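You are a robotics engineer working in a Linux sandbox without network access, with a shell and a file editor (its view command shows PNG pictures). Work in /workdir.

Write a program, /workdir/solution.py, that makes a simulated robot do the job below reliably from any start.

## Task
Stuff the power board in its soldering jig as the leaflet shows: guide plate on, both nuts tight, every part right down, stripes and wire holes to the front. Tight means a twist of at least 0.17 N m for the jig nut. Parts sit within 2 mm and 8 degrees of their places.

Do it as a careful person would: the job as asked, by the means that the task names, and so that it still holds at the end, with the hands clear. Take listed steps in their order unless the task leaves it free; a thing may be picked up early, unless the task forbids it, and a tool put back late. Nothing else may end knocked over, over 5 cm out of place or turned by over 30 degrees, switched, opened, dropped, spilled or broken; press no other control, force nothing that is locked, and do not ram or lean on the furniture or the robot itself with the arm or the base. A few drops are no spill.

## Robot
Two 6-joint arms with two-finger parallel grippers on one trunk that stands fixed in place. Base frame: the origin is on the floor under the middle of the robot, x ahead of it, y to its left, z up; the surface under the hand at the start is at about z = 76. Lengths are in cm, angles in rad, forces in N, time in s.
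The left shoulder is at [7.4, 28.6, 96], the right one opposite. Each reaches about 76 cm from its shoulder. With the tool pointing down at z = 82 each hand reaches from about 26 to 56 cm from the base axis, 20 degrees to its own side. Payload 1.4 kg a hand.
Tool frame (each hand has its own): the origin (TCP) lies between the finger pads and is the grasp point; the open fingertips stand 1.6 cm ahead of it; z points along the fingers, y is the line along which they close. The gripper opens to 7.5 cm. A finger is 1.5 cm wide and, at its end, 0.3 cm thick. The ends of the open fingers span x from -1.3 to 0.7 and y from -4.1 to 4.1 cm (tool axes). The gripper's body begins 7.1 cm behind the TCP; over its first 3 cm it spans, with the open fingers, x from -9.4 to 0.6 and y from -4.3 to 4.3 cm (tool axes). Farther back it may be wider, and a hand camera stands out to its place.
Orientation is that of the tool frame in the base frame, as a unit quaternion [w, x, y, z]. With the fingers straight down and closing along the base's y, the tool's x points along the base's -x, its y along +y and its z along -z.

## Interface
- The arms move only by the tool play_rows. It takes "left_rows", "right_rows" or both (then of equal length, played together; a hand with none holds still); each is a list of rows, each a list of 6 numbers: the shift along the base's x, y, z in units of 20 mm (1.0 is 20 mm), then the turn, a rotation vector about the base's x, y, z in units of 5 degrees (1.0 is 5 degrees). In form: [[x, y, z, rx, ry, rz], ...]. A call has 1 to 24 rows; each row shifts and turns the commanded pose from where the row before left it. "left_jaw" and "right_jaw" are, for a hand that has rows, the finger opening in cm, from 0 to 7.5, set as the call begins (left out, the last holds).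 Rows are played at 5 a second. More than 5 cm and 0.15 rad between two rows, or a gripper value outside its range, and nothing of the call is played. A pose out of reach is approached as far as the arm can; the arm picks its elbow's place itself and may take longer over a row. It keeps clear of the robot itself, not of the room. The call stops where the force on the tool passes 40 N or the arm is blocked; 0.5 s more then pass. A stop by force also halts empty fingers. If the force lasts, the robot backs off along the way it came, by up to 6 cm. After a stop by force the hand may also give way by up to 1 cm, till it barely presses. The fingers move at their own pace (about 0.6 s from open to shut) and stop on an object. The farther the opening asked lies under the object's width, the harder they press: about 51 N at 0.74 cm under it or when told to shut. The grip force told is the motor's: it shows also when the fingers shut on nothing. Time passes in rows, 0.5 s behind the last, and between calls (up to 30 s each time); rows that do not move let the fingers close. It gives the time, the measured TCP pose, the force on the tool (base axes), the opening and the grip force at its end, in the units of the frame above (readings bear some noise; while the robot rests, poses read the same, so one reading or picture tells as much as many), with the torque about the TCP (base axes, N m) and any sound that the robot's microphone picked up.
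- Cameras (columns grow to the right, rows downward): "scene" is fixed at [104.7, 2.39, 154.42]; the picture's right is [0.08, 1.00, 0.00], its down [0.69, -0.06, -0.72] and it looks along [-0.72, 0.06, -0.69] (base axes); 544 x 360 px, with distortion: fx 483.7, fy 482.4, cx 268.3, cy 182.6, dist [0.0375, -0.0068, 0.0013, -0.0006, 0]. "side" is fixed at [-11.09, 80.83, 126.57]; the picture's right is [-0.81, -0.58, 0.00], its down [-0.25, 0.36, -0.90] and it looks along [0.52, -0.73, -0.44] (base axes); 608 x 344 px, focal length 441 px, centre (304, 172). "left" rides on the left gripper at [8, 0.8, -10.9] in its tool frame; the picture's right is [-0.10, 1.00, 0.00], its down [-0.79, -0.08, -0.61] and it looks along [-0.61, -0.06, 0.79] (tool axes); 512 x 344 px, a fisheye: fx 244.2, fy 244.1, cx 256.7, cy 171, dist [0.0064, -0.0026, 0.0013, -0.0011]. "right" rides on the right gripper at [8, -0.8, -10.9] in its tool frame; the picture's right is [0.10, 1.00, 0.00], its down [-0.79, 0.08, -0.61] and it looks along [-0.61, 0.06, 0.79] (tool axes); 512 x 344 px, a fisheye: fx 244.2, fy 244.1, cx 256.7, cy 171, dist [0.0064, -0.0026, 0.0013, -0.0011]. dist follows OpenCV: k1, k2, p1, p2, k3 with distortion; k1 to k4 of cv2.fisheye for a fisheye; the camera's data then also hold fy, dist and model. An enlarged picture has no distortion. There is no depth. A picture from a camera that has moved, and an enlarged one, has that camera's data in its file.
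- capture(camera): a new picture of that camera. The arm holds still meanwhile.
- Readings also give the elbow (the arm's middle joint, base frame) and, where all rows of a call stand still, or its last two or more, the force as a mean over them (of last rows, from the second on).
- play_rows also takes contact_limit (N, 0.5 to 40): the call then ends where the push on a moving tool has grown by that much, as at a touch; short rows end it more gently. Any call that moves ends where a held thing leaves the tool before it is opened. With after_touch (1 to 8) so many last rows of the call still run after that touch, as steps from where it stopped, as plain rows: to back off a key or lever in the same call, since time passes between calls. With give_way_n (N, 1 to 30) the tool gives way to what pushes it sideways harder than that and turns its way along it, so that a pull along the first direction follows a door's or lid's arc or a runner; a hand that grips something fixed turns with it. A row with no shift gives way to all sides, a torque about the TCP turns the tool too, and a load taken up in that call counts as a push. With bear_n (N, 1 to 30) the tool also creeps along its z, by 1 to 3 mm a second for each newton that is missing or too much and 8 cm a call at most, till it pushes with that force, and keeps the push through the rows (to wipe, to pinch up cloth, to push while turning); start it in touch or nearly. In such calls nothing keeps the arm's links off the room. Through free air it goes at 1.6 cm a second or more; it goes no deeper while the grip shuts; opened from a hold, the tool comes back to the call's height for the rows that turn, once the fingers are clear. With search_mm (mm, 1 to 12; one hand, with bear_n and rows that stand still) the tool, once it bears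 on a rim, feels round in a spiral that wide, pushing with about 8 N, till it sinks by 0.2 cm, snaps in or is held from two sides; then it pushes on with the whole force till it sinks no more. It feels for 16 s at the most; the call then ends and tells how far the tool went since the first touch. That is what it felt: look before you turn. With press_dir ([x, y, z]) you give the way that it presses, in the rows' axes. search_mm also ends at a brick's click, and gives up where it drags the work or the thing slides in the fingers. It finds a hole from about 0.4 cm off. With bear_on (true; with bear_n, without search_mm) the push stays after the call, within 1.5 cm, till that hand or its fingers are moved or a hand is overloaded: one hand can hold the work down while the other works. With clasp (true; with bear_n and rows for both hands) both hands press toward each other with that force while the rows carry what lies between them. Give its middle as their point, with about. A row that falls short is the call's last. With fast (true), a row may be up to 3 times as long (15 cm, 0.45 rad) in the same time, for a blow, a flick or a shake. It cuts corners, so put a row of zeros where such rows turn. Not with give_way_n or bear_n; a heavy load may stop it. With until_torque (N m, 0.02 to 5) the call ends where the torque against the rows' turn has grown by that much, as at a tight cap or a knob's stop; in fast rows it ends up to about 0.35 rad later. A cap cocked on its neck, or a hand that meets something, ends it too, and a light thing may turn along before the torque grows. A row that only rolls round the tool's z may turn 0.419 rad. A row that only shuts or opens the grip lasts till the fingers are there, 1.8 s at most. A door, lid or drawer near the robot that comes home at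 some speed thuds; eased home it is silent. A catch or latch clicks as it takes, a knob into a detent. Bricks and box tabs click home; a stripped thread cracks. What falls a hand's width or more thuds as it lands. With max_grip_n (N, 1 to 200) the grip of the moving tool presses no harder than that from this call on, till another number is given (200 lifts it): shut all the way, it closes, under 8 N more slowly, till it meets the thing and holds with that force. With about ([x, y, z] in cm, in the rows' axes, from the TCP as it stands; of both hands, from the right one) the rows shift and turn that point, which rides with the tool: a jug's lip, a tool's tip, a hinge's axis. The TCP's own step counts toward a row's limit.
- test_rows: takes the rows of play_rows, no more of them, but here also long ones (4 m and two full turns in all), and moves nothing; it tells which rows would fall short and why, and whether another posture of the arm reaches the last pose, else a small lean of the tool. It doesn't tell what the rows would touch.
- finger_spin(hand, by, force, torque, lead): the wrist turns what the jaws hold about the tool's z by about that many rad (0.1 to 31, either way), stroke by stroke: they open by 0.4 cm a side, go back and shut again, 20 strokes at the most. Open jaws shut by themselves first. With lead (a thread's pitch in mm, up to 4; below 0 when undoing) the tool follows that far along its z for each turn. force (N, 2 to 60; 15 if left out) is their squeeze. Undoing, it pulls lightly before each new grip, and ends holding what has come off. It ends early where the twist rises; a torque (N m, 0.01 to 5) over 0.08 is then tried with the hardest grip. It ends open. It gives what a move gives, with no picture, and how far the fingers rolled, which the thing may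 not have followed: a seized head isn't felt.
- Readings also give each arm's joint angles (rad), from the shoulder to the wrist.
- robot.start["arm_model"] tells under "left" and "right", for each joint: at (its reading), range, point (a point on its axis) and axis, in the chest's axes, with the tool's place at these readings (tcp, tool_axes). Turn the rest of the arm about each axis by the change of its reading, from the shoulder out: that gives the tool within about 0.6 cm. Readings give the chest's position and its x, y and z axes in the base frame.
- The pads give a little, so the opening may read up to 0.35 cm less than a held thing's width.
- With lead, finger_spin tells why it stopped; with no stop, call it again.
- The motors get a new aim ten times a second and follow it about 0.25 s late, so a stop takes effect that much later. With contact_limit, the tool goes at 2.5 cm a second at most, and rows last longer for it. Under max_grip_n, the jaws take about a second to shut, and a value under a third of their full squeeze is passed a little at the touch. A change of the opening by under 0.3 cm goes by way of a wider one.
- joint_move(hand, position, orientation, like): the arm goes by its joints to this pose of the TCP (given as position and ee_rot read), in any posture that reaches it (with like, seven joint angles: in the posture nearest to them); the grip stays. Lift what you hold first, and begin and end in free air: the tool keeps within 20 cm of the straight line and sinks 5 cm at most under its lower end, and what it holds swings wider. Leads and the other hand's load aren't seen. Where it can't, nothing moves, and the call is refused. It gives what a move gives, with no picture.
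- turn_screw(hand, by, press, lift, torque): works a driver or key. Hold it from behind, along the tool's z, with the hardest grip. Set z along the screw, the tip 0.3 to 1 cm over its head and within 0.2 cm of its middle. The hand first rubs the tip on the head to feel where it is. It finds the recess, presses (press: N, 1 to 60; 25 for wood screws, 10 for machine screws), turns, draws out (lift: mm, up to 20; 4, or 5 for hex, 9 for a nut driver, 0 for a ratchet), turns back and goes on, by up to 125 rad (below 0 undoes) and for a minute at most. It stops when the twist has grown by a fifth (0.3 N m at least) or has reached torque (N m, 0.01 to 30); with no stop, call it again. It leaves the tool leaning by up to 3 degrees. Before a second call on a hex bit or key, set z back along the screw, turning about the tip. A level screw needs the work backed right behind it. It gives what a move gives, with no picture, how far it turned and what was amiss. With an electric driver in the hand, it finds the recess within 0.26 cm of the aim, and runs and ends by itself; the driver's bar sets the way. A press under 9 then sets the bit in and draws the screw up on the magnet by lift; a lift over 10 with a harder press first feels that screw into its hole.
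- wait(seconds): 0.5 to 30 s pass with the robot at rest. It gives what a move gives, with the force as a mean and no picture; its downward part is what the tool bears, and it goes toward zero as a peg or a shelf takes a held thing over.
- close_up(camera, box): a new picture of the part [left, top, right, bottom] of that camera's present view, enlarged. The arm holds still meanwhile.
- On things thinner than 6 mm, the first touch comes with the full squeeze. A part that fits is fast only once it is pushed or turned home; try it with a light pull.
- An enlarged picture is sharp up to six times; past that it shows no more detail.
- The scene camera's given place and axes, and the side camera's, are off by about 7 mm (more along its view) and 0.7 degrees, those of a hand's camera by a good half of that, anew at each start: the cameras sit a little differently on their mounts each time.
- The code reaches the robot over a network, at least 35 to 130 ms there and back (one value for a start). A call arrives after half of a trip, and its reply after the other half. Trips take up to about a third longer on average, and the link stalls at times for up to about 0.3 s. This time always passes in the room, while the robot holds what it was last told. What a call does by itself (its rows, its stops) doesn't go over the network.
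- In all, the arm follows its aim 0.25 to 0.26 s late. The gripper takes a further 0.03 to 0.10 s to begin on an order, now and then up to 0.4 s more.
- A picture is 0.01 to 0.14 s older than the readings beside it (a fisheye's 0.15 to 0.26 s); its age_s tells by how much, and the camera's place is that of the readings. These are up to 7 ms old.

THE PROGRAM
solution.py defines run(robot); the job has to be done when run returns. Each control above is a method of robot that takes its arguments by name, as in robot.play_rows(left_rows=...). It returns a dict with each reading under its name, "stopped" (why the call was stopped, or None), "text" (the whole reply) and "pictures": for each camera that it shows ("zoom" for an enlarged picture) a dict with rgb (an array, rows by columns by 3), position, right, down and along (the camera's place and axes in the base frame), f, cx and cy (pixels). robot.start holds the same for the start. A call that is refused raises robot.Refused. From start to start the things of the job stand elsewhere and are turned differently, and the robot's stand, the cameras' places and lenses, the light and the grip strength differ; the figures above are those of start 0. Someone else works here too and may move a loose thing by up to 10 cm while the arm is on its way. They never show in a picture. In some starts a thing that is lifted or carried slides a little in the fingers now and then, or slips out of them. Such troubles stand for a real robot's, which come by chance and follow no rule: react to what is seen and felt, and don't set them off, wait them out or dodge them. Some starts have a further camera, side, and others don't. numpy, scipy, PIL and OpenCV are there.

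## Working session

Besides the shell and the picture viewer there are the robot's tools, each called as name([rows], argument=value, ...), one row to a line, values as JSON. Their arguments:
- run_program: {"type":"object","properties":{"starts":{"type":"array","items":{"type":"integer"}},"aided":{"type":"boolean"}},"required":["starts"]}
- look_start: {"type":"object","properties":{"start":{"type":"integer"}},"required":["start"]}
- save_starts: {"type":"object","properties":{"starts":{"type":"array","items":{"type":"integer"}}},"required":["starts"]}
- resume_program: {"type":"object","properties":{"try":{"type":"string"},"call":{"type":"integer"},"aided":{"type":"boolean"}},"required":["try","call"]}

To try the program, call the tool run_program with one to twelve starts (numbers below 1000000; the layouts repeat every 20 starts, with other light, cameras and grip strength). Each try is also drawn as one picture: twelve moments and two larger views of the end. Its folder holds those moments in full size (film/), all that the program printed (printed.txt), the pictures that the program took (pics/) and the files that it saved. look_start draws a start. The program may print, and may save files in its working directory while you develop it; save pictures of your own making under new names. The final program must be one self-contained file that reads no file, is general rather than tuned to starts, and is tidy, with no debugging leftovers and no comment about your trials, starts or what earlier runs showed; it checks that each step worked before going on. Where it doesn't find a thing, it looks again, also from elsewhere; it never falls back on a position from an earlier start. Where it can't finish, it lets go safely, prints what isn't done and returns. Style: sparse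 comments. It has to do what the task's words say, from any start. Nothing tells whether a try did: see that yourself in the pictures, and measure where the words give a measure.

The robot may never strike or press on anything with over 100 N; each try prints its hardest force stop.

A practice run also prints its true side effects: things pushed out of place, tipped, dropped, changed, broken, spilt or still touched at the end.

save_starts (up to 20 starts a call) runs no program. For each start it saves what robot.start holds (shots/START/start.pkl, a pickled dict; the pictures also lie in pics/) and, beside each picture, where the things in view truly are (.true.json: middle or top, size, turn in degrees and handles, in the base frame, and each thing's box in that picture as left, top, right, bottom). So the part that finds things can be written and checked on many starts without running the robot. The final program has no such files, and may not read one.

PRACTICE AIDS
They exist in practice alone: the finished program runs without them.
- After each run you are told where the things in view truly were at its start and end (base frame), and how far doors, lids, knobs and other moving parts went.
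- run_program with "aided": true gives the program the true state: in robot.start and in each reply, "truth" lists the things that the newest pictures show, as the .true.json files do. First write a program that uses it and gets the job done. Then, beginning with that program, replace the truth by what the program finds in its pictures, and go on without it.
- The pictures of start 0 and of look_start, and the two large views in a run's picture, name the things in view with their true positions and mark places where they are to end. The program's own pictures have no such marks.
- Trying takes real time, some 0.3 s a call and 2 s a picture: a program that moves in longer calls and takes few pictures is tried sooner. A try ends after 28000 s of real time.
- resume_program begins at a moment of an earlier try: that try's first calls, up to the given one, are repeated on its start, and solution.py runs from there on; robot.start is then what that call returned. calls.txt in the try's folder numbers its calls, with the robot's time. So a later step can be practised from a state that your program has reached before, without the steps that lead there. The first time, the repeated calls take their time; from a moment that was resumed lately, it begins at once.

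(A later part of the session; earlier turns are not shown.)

```bash
cd /workdir && cat src/d_job.py
```

```text
BENCH = 78.0
FAIR = np.array([0.12, 0.12, 0.2, 1.0, 1.0, 1.0])
LEANS = range(12, 52, 3)
STATIONS = [(44, 10, 90.5), (44, 18, 92), (44, 26, 90.5), (38, 13, 90), (37, 27, 91), (44, 35, 91), (50, 20, 91),
            (40, 3, 91), (31, 18, 91), (50, 28, 90)]


def tipped(home, corner, inward, height, rise):
    """A thing over its place, with one bottom corner low and drawn inward, and the far sides risen."""
    shift = np.r_[-np.sign(corner[:2]) * inward, height]
    slope = rise / (2 * corner[:2])
    return home @ pose(corner + shift, rot([-slope[1], slope[0], 0])) @ pose(-corner)


def shake(T, across, down):
    """Steps that push a thing down and to all sides in turn."""
    return [(T, (across * x, across * y, -down), 2) for x, y in ((1, 0), (0, 1), (-1, 0), (0, -1), (1, 0), (0, 0))]


def turned(axis, height, yaw):
    return raised(axis, height) @ pose(R=rz(yaw))


class Job:
    def __init__(self, robot):
        self.arms = self.left, self.right = Arm(robot, "left"), Arm(robot, "right")
        self.jig, self.board, self.plate = Jig(), Board(), Plate()
        self.datum, self.clear = self.jig, BENCH + 6
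        self.wanted = {NUT.name: len(STUDS), **{name: len(windows) for name, windows in WINDOWS.items()}}
        self.loose, self.missed = [], []

    # Getting about

    def aloft(self, arm, T):
        """A pose of the tool, raised till the hand and its load clear everything on the bench."""
        return raised(T, max(0, self.clear + (arm.load.hang if arm.load else 2) - T[2, 3]))

    def park(self, arm):
        arm.go(self.aloft(arm, arm.tool), pose((26, arm.way * 44, 95), DOWN), step=4.5)

    def travel(self, arm, goal, **options):
        for other in self.arms:
            if other is not arm and other.way * other.tool[1, 3] < 41:
                self.park(other)
        if apart(goal, arm.tool) < 2:
            return arm.go(goal, step=1.2, **options)
        return arm.go(self.aloft(arm, arm.tool), self.aloft(arm, goal), goal, step=3.0, **options)

    def lookout(self, arm, x, y, z, yaw=0.0, jaw=7.5):
        """Brings the hand over a place, leaning out as far as its reach needs."""
        for lean in range(0, 46, 3):
            T = pose((x, y, z), rz(yaw) @ ry(-lean) @ DOWN)
            if arm.reaches(T):
                return self.travel(arm, T, jaw=jaw)

    # Finding things

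    def learn(self, arm):
        for x, y, jaw in ((38, 18, 4.5), (40, 10, 3.0), (36, 26, 5.0), (42, 18, 3.5)):
            self.lookout(arm, x, arm.way * y, 94, jaw=jaw)
            if arm.learn_camera():
                return
        raise Trouble("can't make out the %s hand's fingers" % arm.side)

    def level_by(self, arm, view, seen):
        """Corrects the arm's tilt by a thing that lies level, and gives that thing's place."""
        if seen is None or tilt_of(inv(view.world) @ seen) > 10:
            return None
        arm.observe(view, seen, levelled(inv(view.world) @ seen), (9, 9, 9, 0.001, 0.001, 1))
        return levelled(inv(view.world) @ seen)

    def search(self, thing, yaws=np.arange(0, 360, 4)):
        arm = self.left
        stations = [(38, 18), (38, 36), (38, 2), (30, 26), (30, 8), (42, 48), (44, 26)]
        for x, y in sorted(stations, key=lambda s: norm(arm.tool[:2, 3] - s)):
            self.lookout(arm, x, y, 94)
            view = arm.look()
            seen = thing.seek(view, np.array([x + 5, y, BENCH]), 24, yaws)
            if seen is not None and tilt_of(inv(view.world) @ seen) < 12:
                thing.place = levelled(inv(view.world) @ seen)
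                return
        raise Trouble("can't find the " + thing.name)

    def anchor(self, arm, view, slack=0.6, seek=True):
        """Corrects the arm's pose by the jig, or by the guide plate once that is on."""
        T = self.datum.place
        seen = self.datum.match(view, view.world @ T, slack, slack < 0.7) if slack < 2 else None
        if seen is None and seek:
            seen = self.datum.seek(view, T[:3, 3], 2 * slack + 1, yaw_of(T) + np.arange(-12, 13, 3))
        if seen is None or not seek and view.points < 100:
            return False
        arm.observe(view, seen, T)
        return True

    def calibrate(self, arm):
        """Looks at the jig from several sides."""
        done = 0
        for x, y, z, yaw in ((-7, 6, 11, 0), (-6, -3, 9, 0), (-2, 9, 8, -30), (-9, 1, 8, 20), (-3, 4, 13, 0), (-8, 9, 14, 0)):
            self.lookout(arm, *self.datum.place[:3, 3] + (x, arm.way * y, z), arm.way * yaw)
            done += self.anchor(arm, arm.look(), (4, 1.5, 0.8)[min(done, 2)])
            if done == 4:
                return
        if done < 2:
            raise Trouble("lost sight of the jig")

    def spot(self, view, kind, x, y, radius):
        """The places near a point where a view shows a loose small thing of a kind."""
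        plate, places = self.plate.place, []
        for T in view.scan(kind, np.array([x, y, plate[2, 3] + kind.rests]), radius, yaw_of(plate) + kind.yaws)[:8]:
            seen = kind.match(view, view.world @ T, 0.4)
            if seen is not None and not inside(*gap(plate, inv(view.world) @ seen)[:2], 0, 0, 30, 17):
                places.append(levelled(inv(view.world) @ seen))
        return places

    def pieces(self, kind, among=None):
        return [piece for piece in (self.loose if among is None else among) if piece.name == kind.name]

    def doubts(self, piece):
        return sum(apart(piece.place, other.place) < 1.5 for other in self.pieces(piece, self.missed))

    def take_stock(self, kind):
        """Looks over the bench till it knows of enough loose things of a kind, and notes the others on its way."""
        missed = self.pieces(kind, self.missed)
        likely = missed[-1].place[:2, 3] if missed else apply(self.plate.place, kind.likely)[:2]
        stations = [(arm, (x, arm.way * y, z)) for arm in self.arms for x, y, z in STATIONS]
        for arm, station in sorted(stations, key=lambda s: norm(likely - s[1][:2])):
            if sum(not self.doubts(piece) for piece in self.pieces(kind)) >= self.wanted[kind.name]:
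                return
            self.lookout(arm, *station)
            view = arm.look()
            self.anchor(arm, view, seek=False)
            for other in [NUT] + PARTS:
                for T in self.spot(view, other, *station[:2], 15) if self.wanted[other.name] else ():
                    if all(apart(T, piece.place) > 1.5 for piece in self.pieces(other)):
                        self.loose.append(other.at(T))
        if not self.pieces(kind):
            raise Trouble("can't find a " + kind.name)

    def sight_large(self, arm, thing, box=Arm.MIDDLE, leeway=1.5):
        view, before = arm.look(box), thing.place
        seen = thing.match(view, view.world @ before, 0.8)
        if seen is None:
            seen = thing.seek(view, before[:3, 3], 14, np.arange(0, 360, 4))
        thing.place = self.level_by(arm, view, seen)
        if thing.place is None or norm(gap(before, thing.place)[:3]) > leeway:
            raise Trouble("the %s isn't where it was" % thing.name)

    def sight_small(self, arm, piece):
        view = arm.look(Arm.MIDDLE)
        self.anchor(arm, view, seek=False)
        seen = piece.match(view, view.world @ piece.place, 0.5)
        places = self.spot(view, piece, *piece.place[:2, 3], 1.5) if seen is None else [levelled(inv(view.world) @ seen)]
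        if not places:
            self.missed.append(piece)
            raise Trouble("a %s isn't where it was" % piece.name)
        piece.place = places[0]

    # Handling

    def pick(self, arm, thing, grasp):
        small = isinstance(thing, Block)
        if thing in self.loose:
            self.loose.remove(thing)
        for height in thing.looks:
            self.travel(arm, raised(thing.place, height) @ grasp, jaw=thing.length + 2.0)
            (self.sight_small if small else self.sight_large)(arm, thing)
        arm.go(thing.place @ grasp, step=0.6)
        arm.settle(thing.place @ grasp, FAIR, PAD)
        local = inv(arm.tool) @ thing.place
        arm.grip(0)
        if not -0.55 < arm.opening - thing.length < 0.3:
            arm.grip(thing.length + 2.0)
            raise Trouble("the fingers missed the " + thing.name)
        if small:
            # The pads centre a small thing, and turn it till its ends lie flat on them.
            skew = np.cross(local[:3, 0], grasp[0, :3])
            skew -= thing.round_ * (skew @ local[:3, 2]) * local[:3, 2]
            local = pose(local[:3, 3] * (1, 0, 1), rot(skew) @ local[:3, :3])
        arm.load, arm.local, arm.span = thing, local, arm.opening
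        arm.go(self.aloft(arm, arm.tool), step=1.5)
        if small:
            self.check_load(arm, arm.look(Arm.NEAR))

    def check_load(self, arm, view):
        seen = arm.load.match_held(view, arm.eye @ arm.local)
        if seen is not None:
            arm.local = inv(arm.eye) @ seen
        arm.load.hide(view, arm.eye @ arm.local)

    def glance(self, arm):
        """Looks how the load sits in the hand, and where the hand is over the jig."""
        view = arm.look(Arm.MIDDLE if isinstance(arm.load, Block) else Arm.WIDE)
        self.check_load(arm, view)
        self.anchor(arm, view)

    def line_up(self, arm, landing, height, within, point=(0, 0, 0)):
        """Brings the held thing to where a dip by this height lands a point of it within these cm and degrees."""
        if apart(arm.tool @ arm.local, landing) > 3:
            self.travel(arm, self.aloft(arm, landing @ inv(arm.local)))
            self.glance(arm)
        for attempt in range(4):
            goal, spot = arm.over(landing @ inv(arm.local), height), apply(arm.local, point)
            if attempt == 0:
                arm.go(goal, step=0.8)
            elif arm.near(goal, 1.4 * np.array(within), spot, arc=True):
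                return
            arm.settle(goal, np.array(within), spot, arc=True)
            self.glance(arm)

    def let_go(self, arm, play, height):
        arm.load = None
        arm.go(arm.tool, free=False, rest=0)
        arm.grip(arm.opening + play)
        arm.go(raised(arm.tool, height), step=1.0)

    def put_down(self, arm, T):
        thing = arm.load
        self.travel(arm, self.aloft(arm, T @ inv(arm.local)))
        arm.go(raised(T, 0.8) @ inv(arm.local), step=1.2)
        arm.bear([(T, (0, 0, 0), 3), (T, (0, 0, -2.5), 3)])
        thing.place = levelled(arm.tool @ arm.local)
        self.let_go(arm, 2.0, 3)
        if isinstance(thing, Block):
            self.loose.append(thing)

    def put_back(self):
        for arm in self.arms:
            if arm.load:
                self.put_down(arm, arm.load.place)

    def persist(self, step, *args):
        """Tries a step again where it goes wrong."""
        for left in range(4, -1, -1):
            try:
                return step(*args)
            except Trouble as trouble:
                if not left:
                    raise
                print("Trying again:", trouble)
                self.put_back()

    # The leaflet's steps

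    def survey(self):
        self.learn(self.right)
        self.learn(self.left)
        self.search(self.jig, np.arange(-150, -29, 4))
        self.lookout(self.left, *self.jig.place[:2, 3] - (7, 0), 92)
        self.sight_large(self.left, self.jig, Arm.WIDE, 8)
        self.clear = self.jig.place[2, 3] + 4.2
        self.calibrate(self.left)

    def seat_board(self):
        arm, board, corner = self.left, self.board, np.array([-10, -6.5, -0.16])
        if board.place is None:
            self.search(board)
        self.pick(arm, board, board.grasp)
        home = raised(self.jig.place, -0.4)
        for _ in range(3):
            self.line_up(arm, tipped(home, corner, 0.22, 0.5, 0.65), 0.6, (0.1, 0.1, 0.25, 0.5, 0.8, 0.4))
            arm.dip(1.3)
            arm.bear([(tipped(home, corner, 0.1, -0.05, 0.65), (0, 0, -2), 2), (tipped(home, corner, 0, 0, 0.5), (-3, -3, -2), 4),
                      (home, (-3, -3, -4), 5), (home, (0, 0, -5), 3)])
            self.glance(arm)
            if (np.abs(arm.held_off(home)) < (0.25, 0.25, 0.15, 0.6, 0.45, 0.8)).all():
                return self.let_go(arm, 2.0, 5)
        raise Trouble("the board won't go down into the jig")

    def fit_plate(self):
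        arm, plate = self.left, self.plate
        if plate.place is None:
            self.search(plate)
        self.pick(arm, plate, plate.grasp)
        home = raised(self.jig.place, 0.33)
        for _ in range(4):
            self.line_up(arm, raised(home, 2.0), 1.0, (0.06, 0.06, 0.25, 0.4, 0.8, 0.25))
            arm.dip(1.9)
            if arm.held_off(home)[2] > 1.2:
                arm.bear(shake(raised(home, 1.4), 1.5, 1.5))
            for _ in range(3):
                if 0.2 < arm.held_off(home)[2] < 1.5:
                    arm.bear([(raised(home, max(0, arm.held_off(home)[2] - 1.2)), (0, 0, 0), 3)] + shake(home, 2, 3))
            self.glance(arm)
            if (np.abs(arm.held_off(home)) < (0.25, 0.25, 0.3, 1.0, 0.8, 1.0)).all():
                break
            arm.go(raised(arm.tool, 3 - arm.held_off(home)[2]), step=0.6)
        else:
            raise Trouble("the guide plate won't go down over the studs")
        self.let_go(arm, 2.0, 5)
        plate.place, plate.blocks = home, plate.blocks + [(*SINK, 2.6 + BOARD_TOP)]
        self.sight_large(arm, plate)
        self.datum = plate

    def turning_room(self, axis):
        """The arm, lean and range of yaws that make the longest stroke about a stud."""
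        best = (0,)
        for arm, lean in itertools.product(self.arms, (10, 18, 25)):
            def fits(yaw):
                return all(arm.reaches(turned(axis, z, yaw) @ NUT.pinch(lean), 0.945) for z in (1.2, 3.0))

            ends = [list(itertools.takewhile(fits, range(0, way * 130, way * 5))) for way in (1, -1)]
            if ends[0] and ends[0][-1] - ends[1][-1] - 2 * lean > best[0]:
                best = (ends[0][-1] - ends[1][-1] - 2 * lean, arm, lean, ends[0][-1], ends[1][-1])
        if best[0] < 20:
            raise Trouble("a stud is out of reach")
        return best[1:]

    def start_nut(self, axis, arm, lean, first, last):
        """Sets a nut on a stud and turns it till a light pull doesn't lift it."""
        self.take_stock(NUT)
        nut = min(self.pieces(NUT), key=lambda piece: (self.doubts(piece), apart(piece.place, axis)))
        self.pick(arm, nut, nut.pinch(lean))
        start = min(first - 10, last + 120)
        for _ in range(4):
            self.line_up(arm, turned(axis, 2.6, start), 0.6, (0.05, 0.05, 0.25, 1.0, 1.0, 4.0))
            arm.dip(1.4)
            arm.bear(shake(turned(axis, 2.1, start), 1.5, 3))
            say('nut down', arm.held_off(turned(axis, 0, start)))
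            arm.bear([(turned(axis, 2.1, yaw), (0, 0, -3), 1) for yaw in np.linspace(start, last, 12)])
            say('nut turned', arm.held_off(turned(axis, 0, last)))
            arm.bear([(turned(axis, 2.1, last), (0, 0, 4), 4)])
            say('nut pulled', arm.held_off(turned(axis, 0, last)))
            if (np.abs(arm.held_off(turned(axis, 2.0, last))[:3]) < 0.35).all():
                arm.bear([(turned(axis, 2.1, last), (0, 0, 0), 3)])
                arm.load = None
                self.wanted[NUT.name] -= 1
                return
            arm.go(turned(axis, 3.3, last) @ inv(arm.local), step=0.6)
        raise Trouble("the nut won't start on its stud")

    def regrip(self, axis, height, arm, lean, first):
        """Opens the hand, swings it back round a nut, and gives the nut's height."""
        grasp = NUT.pinch(lean)
        now = yaw_of(inv(axis) @ arm.tool @ inv(grasp))
        arm.grip(NUT.length + 2, rows=2)
        swing = [(turned(axis, height + 0.5, yaw), (0, 0, 0), 1) for yaw in np.linspace(now, first, int(abs(first - now) / 22) + 2)]
        arm.bear(swing + [(turned(axis, height, first), (0, 0, 0), 2)], local=inv(grasp), free=True, fast=True)
        view = arm.look(Arm.MIDDLE)
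        self.anchor(arm, view)
        seen = NUT.fit(view, view.world @ raised(axis, height), (0.03, 0.03, 0.3, 0.002, 0.002, 0.002))
        say('nut', seen is not None and gap(axis, inv(view.world) @ seen)[:3])
        if seen is not None:
            height = gap(axis, inv(view.world) @ seen)[2]
        arm.settle(turned(axis, height, first) @ grasp, np.array([0.25, 0.25, 0.15, 2, 2, 4]), PAD, tries=3)
        return height

    def twist(self, arm, axis, height, first, last, step, **options):
        steps = [(turned(axis, height, yaw), (0, 0, 0), 1) for yaw in np.linspace(first, last, int((first - last) / step) + 2)]
        arm.bear(steps, local=inv(arm.tool) @ turned(axis, height, first), **options)

    def tighten(self, axis, arm, lean, first, last):
        """Runs a nut down with a light grip, then turns it with a firm one till it has twice stopped the hand."""
        heights, stops = [2.0], 0
        for _ in range(50):
            height = self.regrip(axis, heights[-1], arm, lean, first)
            heights.append(height)
            if height > 1.48 and (len(heights) < 6 or height < heights[-5] - 0.06):
                arm.grip(NUT.length - 0.3, rows=2)
                self.twist(arm, axis, height, first, last, 16, fast=True)
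                say('stroke', height, arm.reply[arm.side + "_wrist_torque"][2], arm.squeeze, arm.opening)
                continue
            arm.grip(NUT.length - 0.7)
            self.twist(arm, axis, height, first, last, 4, until_torque=0.3)
            say('firm stroke', height, arm.reply[arm.side + "_wrist_torque"][2], arm.squeeze, arm.opening, first - yaw_of(inv(axis) @ arm.tool @ inv(NUT.pinch(lean))), arm.reply["stopped"])
            stops = stops + 1 if arm.reply["stopped"] and "held thing" not in arm.reply["stopped"] else 0
            if stops == 2:
                break
        self.let_go(arm, 2.0, 3)
        if stops < 2 or height > 1.55:
            raise Trouble("a nut won't go tight")

    def fit_nut(self, stud):
        axis = self.plate.place @ pose((*stud, 0))
        room = self.turning_room(axis)
        self.persist(self.start_nut, axis, *room)
        tell('nut started', room[0].side, room[1:])
        self.tighten(axis, *room)

    def least_lean(self, arm, kind, *places):
        for lean in LEANS:
            grasps = [T @ kind.pinch(lean) for T in places]
            if all(arm.reaches(T) and arm.reaches(raised(T, self.clear + kind.hang - T[2, 3])) for T in grasps):
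                return lean
        return np.inf

    def best_way(self, kind, home):
        """The lean, the arm and the piece that take a loose part to its place with the least stretching."""
        ways = [(self.least_lean(arm, kind, piece.place, home), arm, piece) for arm in self.arms for piece in self.pieces(kind)]
        way = min(ways, key=lambda way: way[0] + 0.25 * self.least_lean(way[1], kind, home) + 20 * self.doubts(way[2]))
        if np.isinf(way[0]):
            raise Trouble("no arm reaches both a %s and its window" % kind.name)
        return way

    def insert(self, arm, home):
        """Lowers the held part's pins into its window, catches its lowest corner in the window's corner and rights it."""
        part, side = arm.load, -arm.way
        corner = np.r_[np.array([side * part.length, -part.width]) * (0.354 if part.round_ else 0.5), -part.height]
        rise = 0.1 + 0.1 * np.abs(corner[:2])
        for inward in (0.0, -0.12, 0.12, 0.0):
            self.line_up(arm, tipped(home, corner, inward, PIN - BOARD_TOP, rise), 0.4, (0.08, 0.08, 0.25, 1.5, 1.5, 0.7), corner)
            arm.dip(1.1)
            note(arm, 'dipped', home, corner)
            height = max(0.45, apply(inv(home) @ arm.tool @ arm.local, corner)[2] + part.height - 0.3)
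            arm.bear([(tipped(home, corner, 0.25, height, rise), (-1.5 * side, 1.5, -0.5), 3)], corner)
            note(arm, 'swept', home, corner)
            caught = tipped(home, corner, 0, 0.45, rise)
            arm.bear([(caught, (4 * side, 0, -1), 3), (caught, (3 * side, -4, -1), 3)], corner)
            note(arm, 'pushed', home, corner)
            arm.bear([(raised(home, 0.4), (2 * side, -2, -2), 3), (home, (0, 0, -3), 3)], corner)
            note(arm, 'pressed', home, corner)
            for _ in range(2):
                off = arm.held_off(home)
                if 0.2 < off[2] < 1.0 and norm(off[:2]) < 0.45:
                    arm.bear(shake(home, 2.5, 3), (0, 0, -part.height))
                    note(arm, 'shaken', home, corner)
            if (np.abs(arm.held_off(home)[:3]) < (0.4, 0.4, 0.33)).all():
                return
            arm.go(raised(arm.tool, 2.0 - arm.held_off(home)[2]), step=0.6)
            self.glance(arm)
        raise Trouble("the %s won't go into its window" % part.name)

    def stands_off(self, arm, kind, home):
        """How far a fitted part is seen to be from its place, in cm and rad."""
        view = arm.look(Arm.MIDDLE)
        self.anchor(arm, view)
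        for x, y, w, h, top in self.plate.blocks:
            if y < gap(self.plate.place, home)[1] - 1:
                view.hide(view.world @ self.plate.place, np.vstack([corners(x, y, w, h, 0), corners(x, y, w, h, top)]), 2)
        seen = kind.fit(view, view.world @ home, (0.15, 0.15, 0.4, 0.002, 0.002, kind.yaw_spread), 1.0)
        return None if seen is None else gap(home, inv(view.world) @ seen)

    def fit_part(self, kind, window):
        home = self.plate.place @ pose((*window, BOARD_TOP + kind.height))
        self.take_stock(kind)
        lean, arm, piece = self.best_way(kind, home)
        self.pick(arm, piece, piece.pinch(lean))
        self.insert(arm, home)
        self.let_go(arm, 0.8, 2.5)
        self.plate.blocks.append((*window, kind.length, kind.width, BOARD_TOP + kind.height))
        self.wanted[kind.name] -= 1
        return self.stands_off(arm, kind, home), arm.side, lean
```

```bash
cd /workdir && cat x3.py harness.py build.py
```

```text
BIAS = np.array([0, -0.1, 0.1])
VARIANTS = [(-1, 1, 3), (1, 1, 3), (-1, 0, 3), (1, 0, 3), (-1, 1, 2), (1, 1, 2), (-1, 1, 4.5), (1, 1, 4.5)]
def trial(job, arm, home, ty, big, push):
    part = arm.load
    half = np.array([part.length, part.width]) * (0.354 if part.round_ else 0.5)
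    rise = min(0.3, 0.36 * half.min()) * (1 if big else 0.6)
    aim = home @ pose(BIAS)
    def at(inward, height): return tipped(aim, corner, inward, height, rise)
    for ty in (ty, -1):
        toward = np.array([-arm.way, ty]); corner = np.r_[toward * half, -part.height]
        if arm.reaches(at(0, 1.6) @ inv(arm.local), 0.98): break
    def force(x, y, z): return np.r_[toward * (x, y), -z]
    out = []
    def mark(word):
        c = apply(inv(aim) @ arm.tool @ arm.local, corner) - corner
        note(arm, word, aim, corner); out.append('%s %5.2f %5.2f %5.2f' % (word[:2], *(-toward * c[:2]), c[2])); return c
    n = Dev.calls
    job.line_up(arm, at(0, 1.2), 0.35, (0.12, 0.12, 0.25, 1.5, 1.5, 0.6), corner)
    mark('hover')
    arm.creep([(at(0, 1.15), force(0, 0, 0), 2), (at(0.22, 0.8), force(0, 0, 0), 2), (at(0.22, 0.55 - rise), force(0, 0, 0), 2)], corner)
    level = min(mark('dipped')[2], 0.85 - rise) - 0.1
    arm.creep([(at((-0.1, 0.22), level), force(push, 0, 0.5), 3), (at(-0.1, level - 0.05), force(0.3 * push, push, 0.5), 3),
               (at((-0.2, -0.1), level - 0.07), force(push, 0.5 * push, 0.5), 2)], corner)
    mark('pushed')
    arm.bear([(at(0, level), force(2, 2, 1.5), 1), (raised(aim, 0.35), force(1.5, 1.5, 2), 5)], corner)
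    mark('righted')
    arm.creep([(raised(aim, -0.1), force(1, 1, 4), 3), (raised(aim, -0.2), force(0, 0, 5), 2)], corner)
    c = mark('seated')
    stage = 0
    if 0.2 < c[2] < 1.0:
        stage = 1
        arm.bear([(turned(aim, 0.2, yaw), force(1.5, 1.5, 2.5), 2) for yaw in (2, -2, 2, 0)] + [(aim, force(0, 0, 4), 2)], corner)
        c = mark('wiggled')
    if 0.2 < c[2] < 1.0:
        stage = 2
        arm.bear(shake(aim, 3, 2), (0, 0, -part.height))
        c = mark('xshaken')
    say('TRIAL', part.name[:7].replace(' ', '_'), arm.side, Dev.lean, 'ty', ty, 'big', big, 'push', push, 'stage', stage if c[2] < 0.2 else 9, 'calls', Dev.calls - n,
        'rise %.2f yaw %.1f |' % (rise, arm.held_off(aim)[5]), ' | '.join(out))
    return stage if c[2] < 0.2 else 9
def trials(job, k, w, side, least, n=8):
    kind = PARTS[k]; window = WINDOWS[kind.name][w]; arm = getattr(job, side)
    home = job.plate.place @ pose((*window, BOARD_TOP + kind.height))
    job.wanted[kind.name] = len(WINDOWS[kind.name]) - len([b for b in job.plate.blocks if b[2:4] == (kind.length, kind.width)])
    job.take_stock(kind)
    lean, piece = min(((job.least_lean(arm, kind, p.place, home), p) for p in job.pieces(kind)), key=lambda a: a[0])
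    Dev.lean = lean = max(lean, least)
    job.pick(arm, piece, piece.pinch(lean))
    res = []
    for i in range(n + 4):
        res.append(trial(job, arm, home, *VARIANTS[(i + Dev.shift) % 8]))
        if i >= n - 1 and res[-1] < 9 or i == n + 3: break
        arm.go(raised(arm.tool, 2.0 - arm.held_off(home)[2]), step=0.6)
        job.glance(arm)
    job.glance(arm)
    job.let_go(arm, 0.8, 2.5)
    job.plate.blocks.append((*window, kind.length, kind.width, BOARD_TOP + kind.height))
    r = job.stands_off(arm, kind, home)
    tell(kind.name[:7], side, lean, ''.join(map(str, res)), r is not None and r[[0, 1, 2, 5]] * [1, 1, 1, 57])
def attempt(job, step, *args):
    for left in (1, 0):
        try: return step(*args)
        except Trouble as t:
            tell('TROUBLE', t)
            try: job.put_back()
            except Trouble as t: tell('TROUBLE2', t)
def script(job):
    y = round(Dev.robot.start['left_position'][1], 1)
    Dev.shift = int(y * 10) % 8
    job.persist(job.survey)
    job.persist(job.seat_board)
    job.persist(job.fit_plate)
    job.calibrate(job.right); say('plate done')
    if y > 8.3:
        for stud in STUDS: attempt(job, job.fit_nut, stud); tell('nut done')
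        attempt(job, trials, job, 5, 0, 'right', 0)
    elif y > 5.8:
        for a in ((1, 0, 'left', 30), (2, 1, 'left', 39), (4, 0, 'left', 33), (4, 1, 'left', 45)): attempt(job, trials, job, *a)
    else:
        for a in ((0, 0, 'left', 12), (3, 0, 'right', 24), (6, 0, 'left', 39), (7, 0, 'right', 33)): attempt(job, trials, job, *a)


import pickle, time, traceback, sys
np.set_printoptions(linewidth=200, suppress=True, precision=2)
class Dev:
    calls = 0; views = []; moves = []; clock = 0; n = 0; t0 = time.time(); infos = {}
def say(*a): print('[%d %.0fs]' % (Dev.calls, Dev.clock), *a, file=open('log.txt', 'a'))
def tell(*a): say(*a); print('[%d %.0fs]' % (Dev.calls, Dev.clock), *a)
def note(arm, word, home, corner):
    say(word, apply(inv(home) @ arm.tool @ arm.local, corner) - corner, arm.held_off(home), 'F', np.array(arm.reply[arm.side + '_ft_force']))
class Spy:
    def __init__(s, r): s._r = r; s.start = r.start; s.Refused = r.Refused
    def __getattr__(s, k):
        f = getattr(s._r, k)
        def g(**kw):
            r = f(**kw); Dev.calls += 1; Dev.clock = r.get('clock', Dev.clock)
            if 'truth' in r: Dev.truth = r['truth']
            if r.get('stopped') or k not in ('play_rows', 'close_up', 'capture') or 'bear_n' in kw or 'sound' in r['text'] or 'heard' in r['text']:
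                say('CALL', k, {a: b for a, b in kw.items() if 'rows' not in a}, [l for l in r['text'].split('\n') if not l.startswith(('left_', 'right_', 'chest', 'clock', 'left j', 'right j'))])
            return r
        return g
def flush():
    for v in Dev.views:
        im = v.rgb.copy()
        im[v.hidden > 0] = im[v.hidden > 0] * 0.8
        for T, e, share in v.marks:
            for u in v.project(T, e[:, :3]):
                if np.abs(u).max() < 3000: cv2.circle(im, (int(u[0] * 16), int(u[1] * 16)), 10, (255, 0, 255) if share > 0.6 else (255, 0, 0), -1, cv2.LINE_AA, 4)
        cv2.putText(im, '%d %s' % (v.call, ' '.join('%.2f' % m[2] for m in v.marks)), (4, 14), 0, 0.45, (255, 255, 0), 1)
        cv2.imwrite('o%04d.jpg' % v.call, im[:, :, ::-1])
        ok, png = cv2.imencode('.png', v.rgb)
        pickle.dump(dict(png=png, f=v.f, c=v.centre, world=v.world, marks=[(m[0], m[2]) for m in v.marks], **v.info), open('d%04d.pkl' % v.call, 'wb'))
    Dev.views = []
_look, _fit, _play = Arm.look, View.fit, Arm.play
def look(s, *a, **k):
    flush()
    v = _look(s, *a, **k); v.call = Dev.calls; v.marks = []
    job = Dev.job
    v.info = dict(side=s.side, eye=s.eye, tool=s.tool, opening=s.opening, grey=s.grey, q=s.q, load=s.load and s.load.name, local=s.local,
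                  plate=job.plate.place, jig=job.jig.place, blocks=list(job.plate.blocks))
    Dev.views.append(v); return v
def fit(s, T, model, spread, reaches=(6, 3, 1.5), *a, **k):
    T, share = _fit(s, T, model, spread, reaches, *a, **k)
    if reaches[-1] < 3 and reaches != (4, 2.5, 1.5, 1.5) and hasattr(s, 'marks'): s.marks.append((T, model(inv(T)[:3, 3]) if callable(model) else model, share))
    return T, share
def play(s, commands, *a, **k):
    q, c, b = s.q, s.command, s.band
    r = _play(s, commands, *a, **k)
    Dev.moves.append((Dev.calls, s.side, q, c, np.array(commands), s.q, b, k.get('free', True), s.tool, s.reply.get(s.side + '_ft_force') + s.reply[s.side + '_wrist_torque'] + s.reply[s.side + '_position'] + s.reply[s.side + '_joint angles'], sys._getframe(1).f_code.co_name))
    return r
Arm.look, View.fit, Arm.play = look, fit, play
def show(T): return np.r_[T[:3, 3], np.degrees(rotvec(T[:3, :3]))]
def trace(cls, name, fmt):
    f = getattr(cls, name)
    def g(s, *a, **k):
        n = Dev.calls; r = f(s, *a, **k); say(name, fmt(s, a, k, r, Dev.calls - n)); return r
    setattr(cls, name, g)
trace(Arm, 'settle', lambda s, a, k, r, n: (bool(s.near(*a[:3], k.get('arc', False))), n, s.miss(a[0], a[2], k.get('arc', False))[0]))
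trace(Arm, 'go', lambda s, a, k, r, n: (s.side, a[-1][:3, 3], 'miss', s.miss(a[-1], (0, 0, 0))[0]))
trace(Arm, 'grip', lambda s, a, k, r, n: (a, s.opening, s.squeeze))
trace(Arm, 'held_off', lambda s, a, k, r, n: r)
trace(Job, 'sight_small', lambda s, a, k, r, n: (a[1].name, gap(s.plate.place, a[1].place) * [1, 1, 1, 57, 57, 57]))
trace(Job, 'sight_large', lambda s, a, k, r, n: (a[1].name, gap(s.jig.place, a[1].place) * [1, 1, 1, 57, 57, 57]))
trace(Job, 'take_stock', lambda s, a, k, r, n: n and [(p.name[:5], gap(s.plate.place, p.place)[:3]) for p in s.loose])
_observe, _check = Arm.observe, Job.check_load
def observe(s, view, *a, **k):
    T = s.tool; r = _observe(s, view, *a, **k); say('observe', s.side, -s.miss(T, (0, 0, 0))[0], view.points); return r
def check(s, arm, view):
    L = arm.local; _check(s, arm, view); say('load', arm.load.name, 'NOT SEEN' if L is arm.local else gap(L, arm.local) * [1, 1, 1, 57, 57, 57], '%.2f' % view.marks[-1][2], view.points)
Arm.observe, Job.check_load = observe, check
def run(robot):
    robot = Spy(robot)
    Dev.job = job = Job(robot)
    Dev.robot = robot
    try:
        script(job)
    except Exception:
        traceback.print_exc(file=sys.stdout)
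    flush()
    pickle.dump(Dev.moves, open('moves.pkl', 'wb'))
    tell('END wall %.0f' % (time.time() - Dev.t0))
import sys,glob
src=''.join(open(f).read() for f in sorted(glob.glob('/workdir/src/*.py')))
if len(sys.argv)>1:
    src+=open('/workdir/harness.py').read()+'\n'+open(sys.argv[1]).read()
compile(src,'s','exec'); open('/workdir/solution.py','w').write(src)
```

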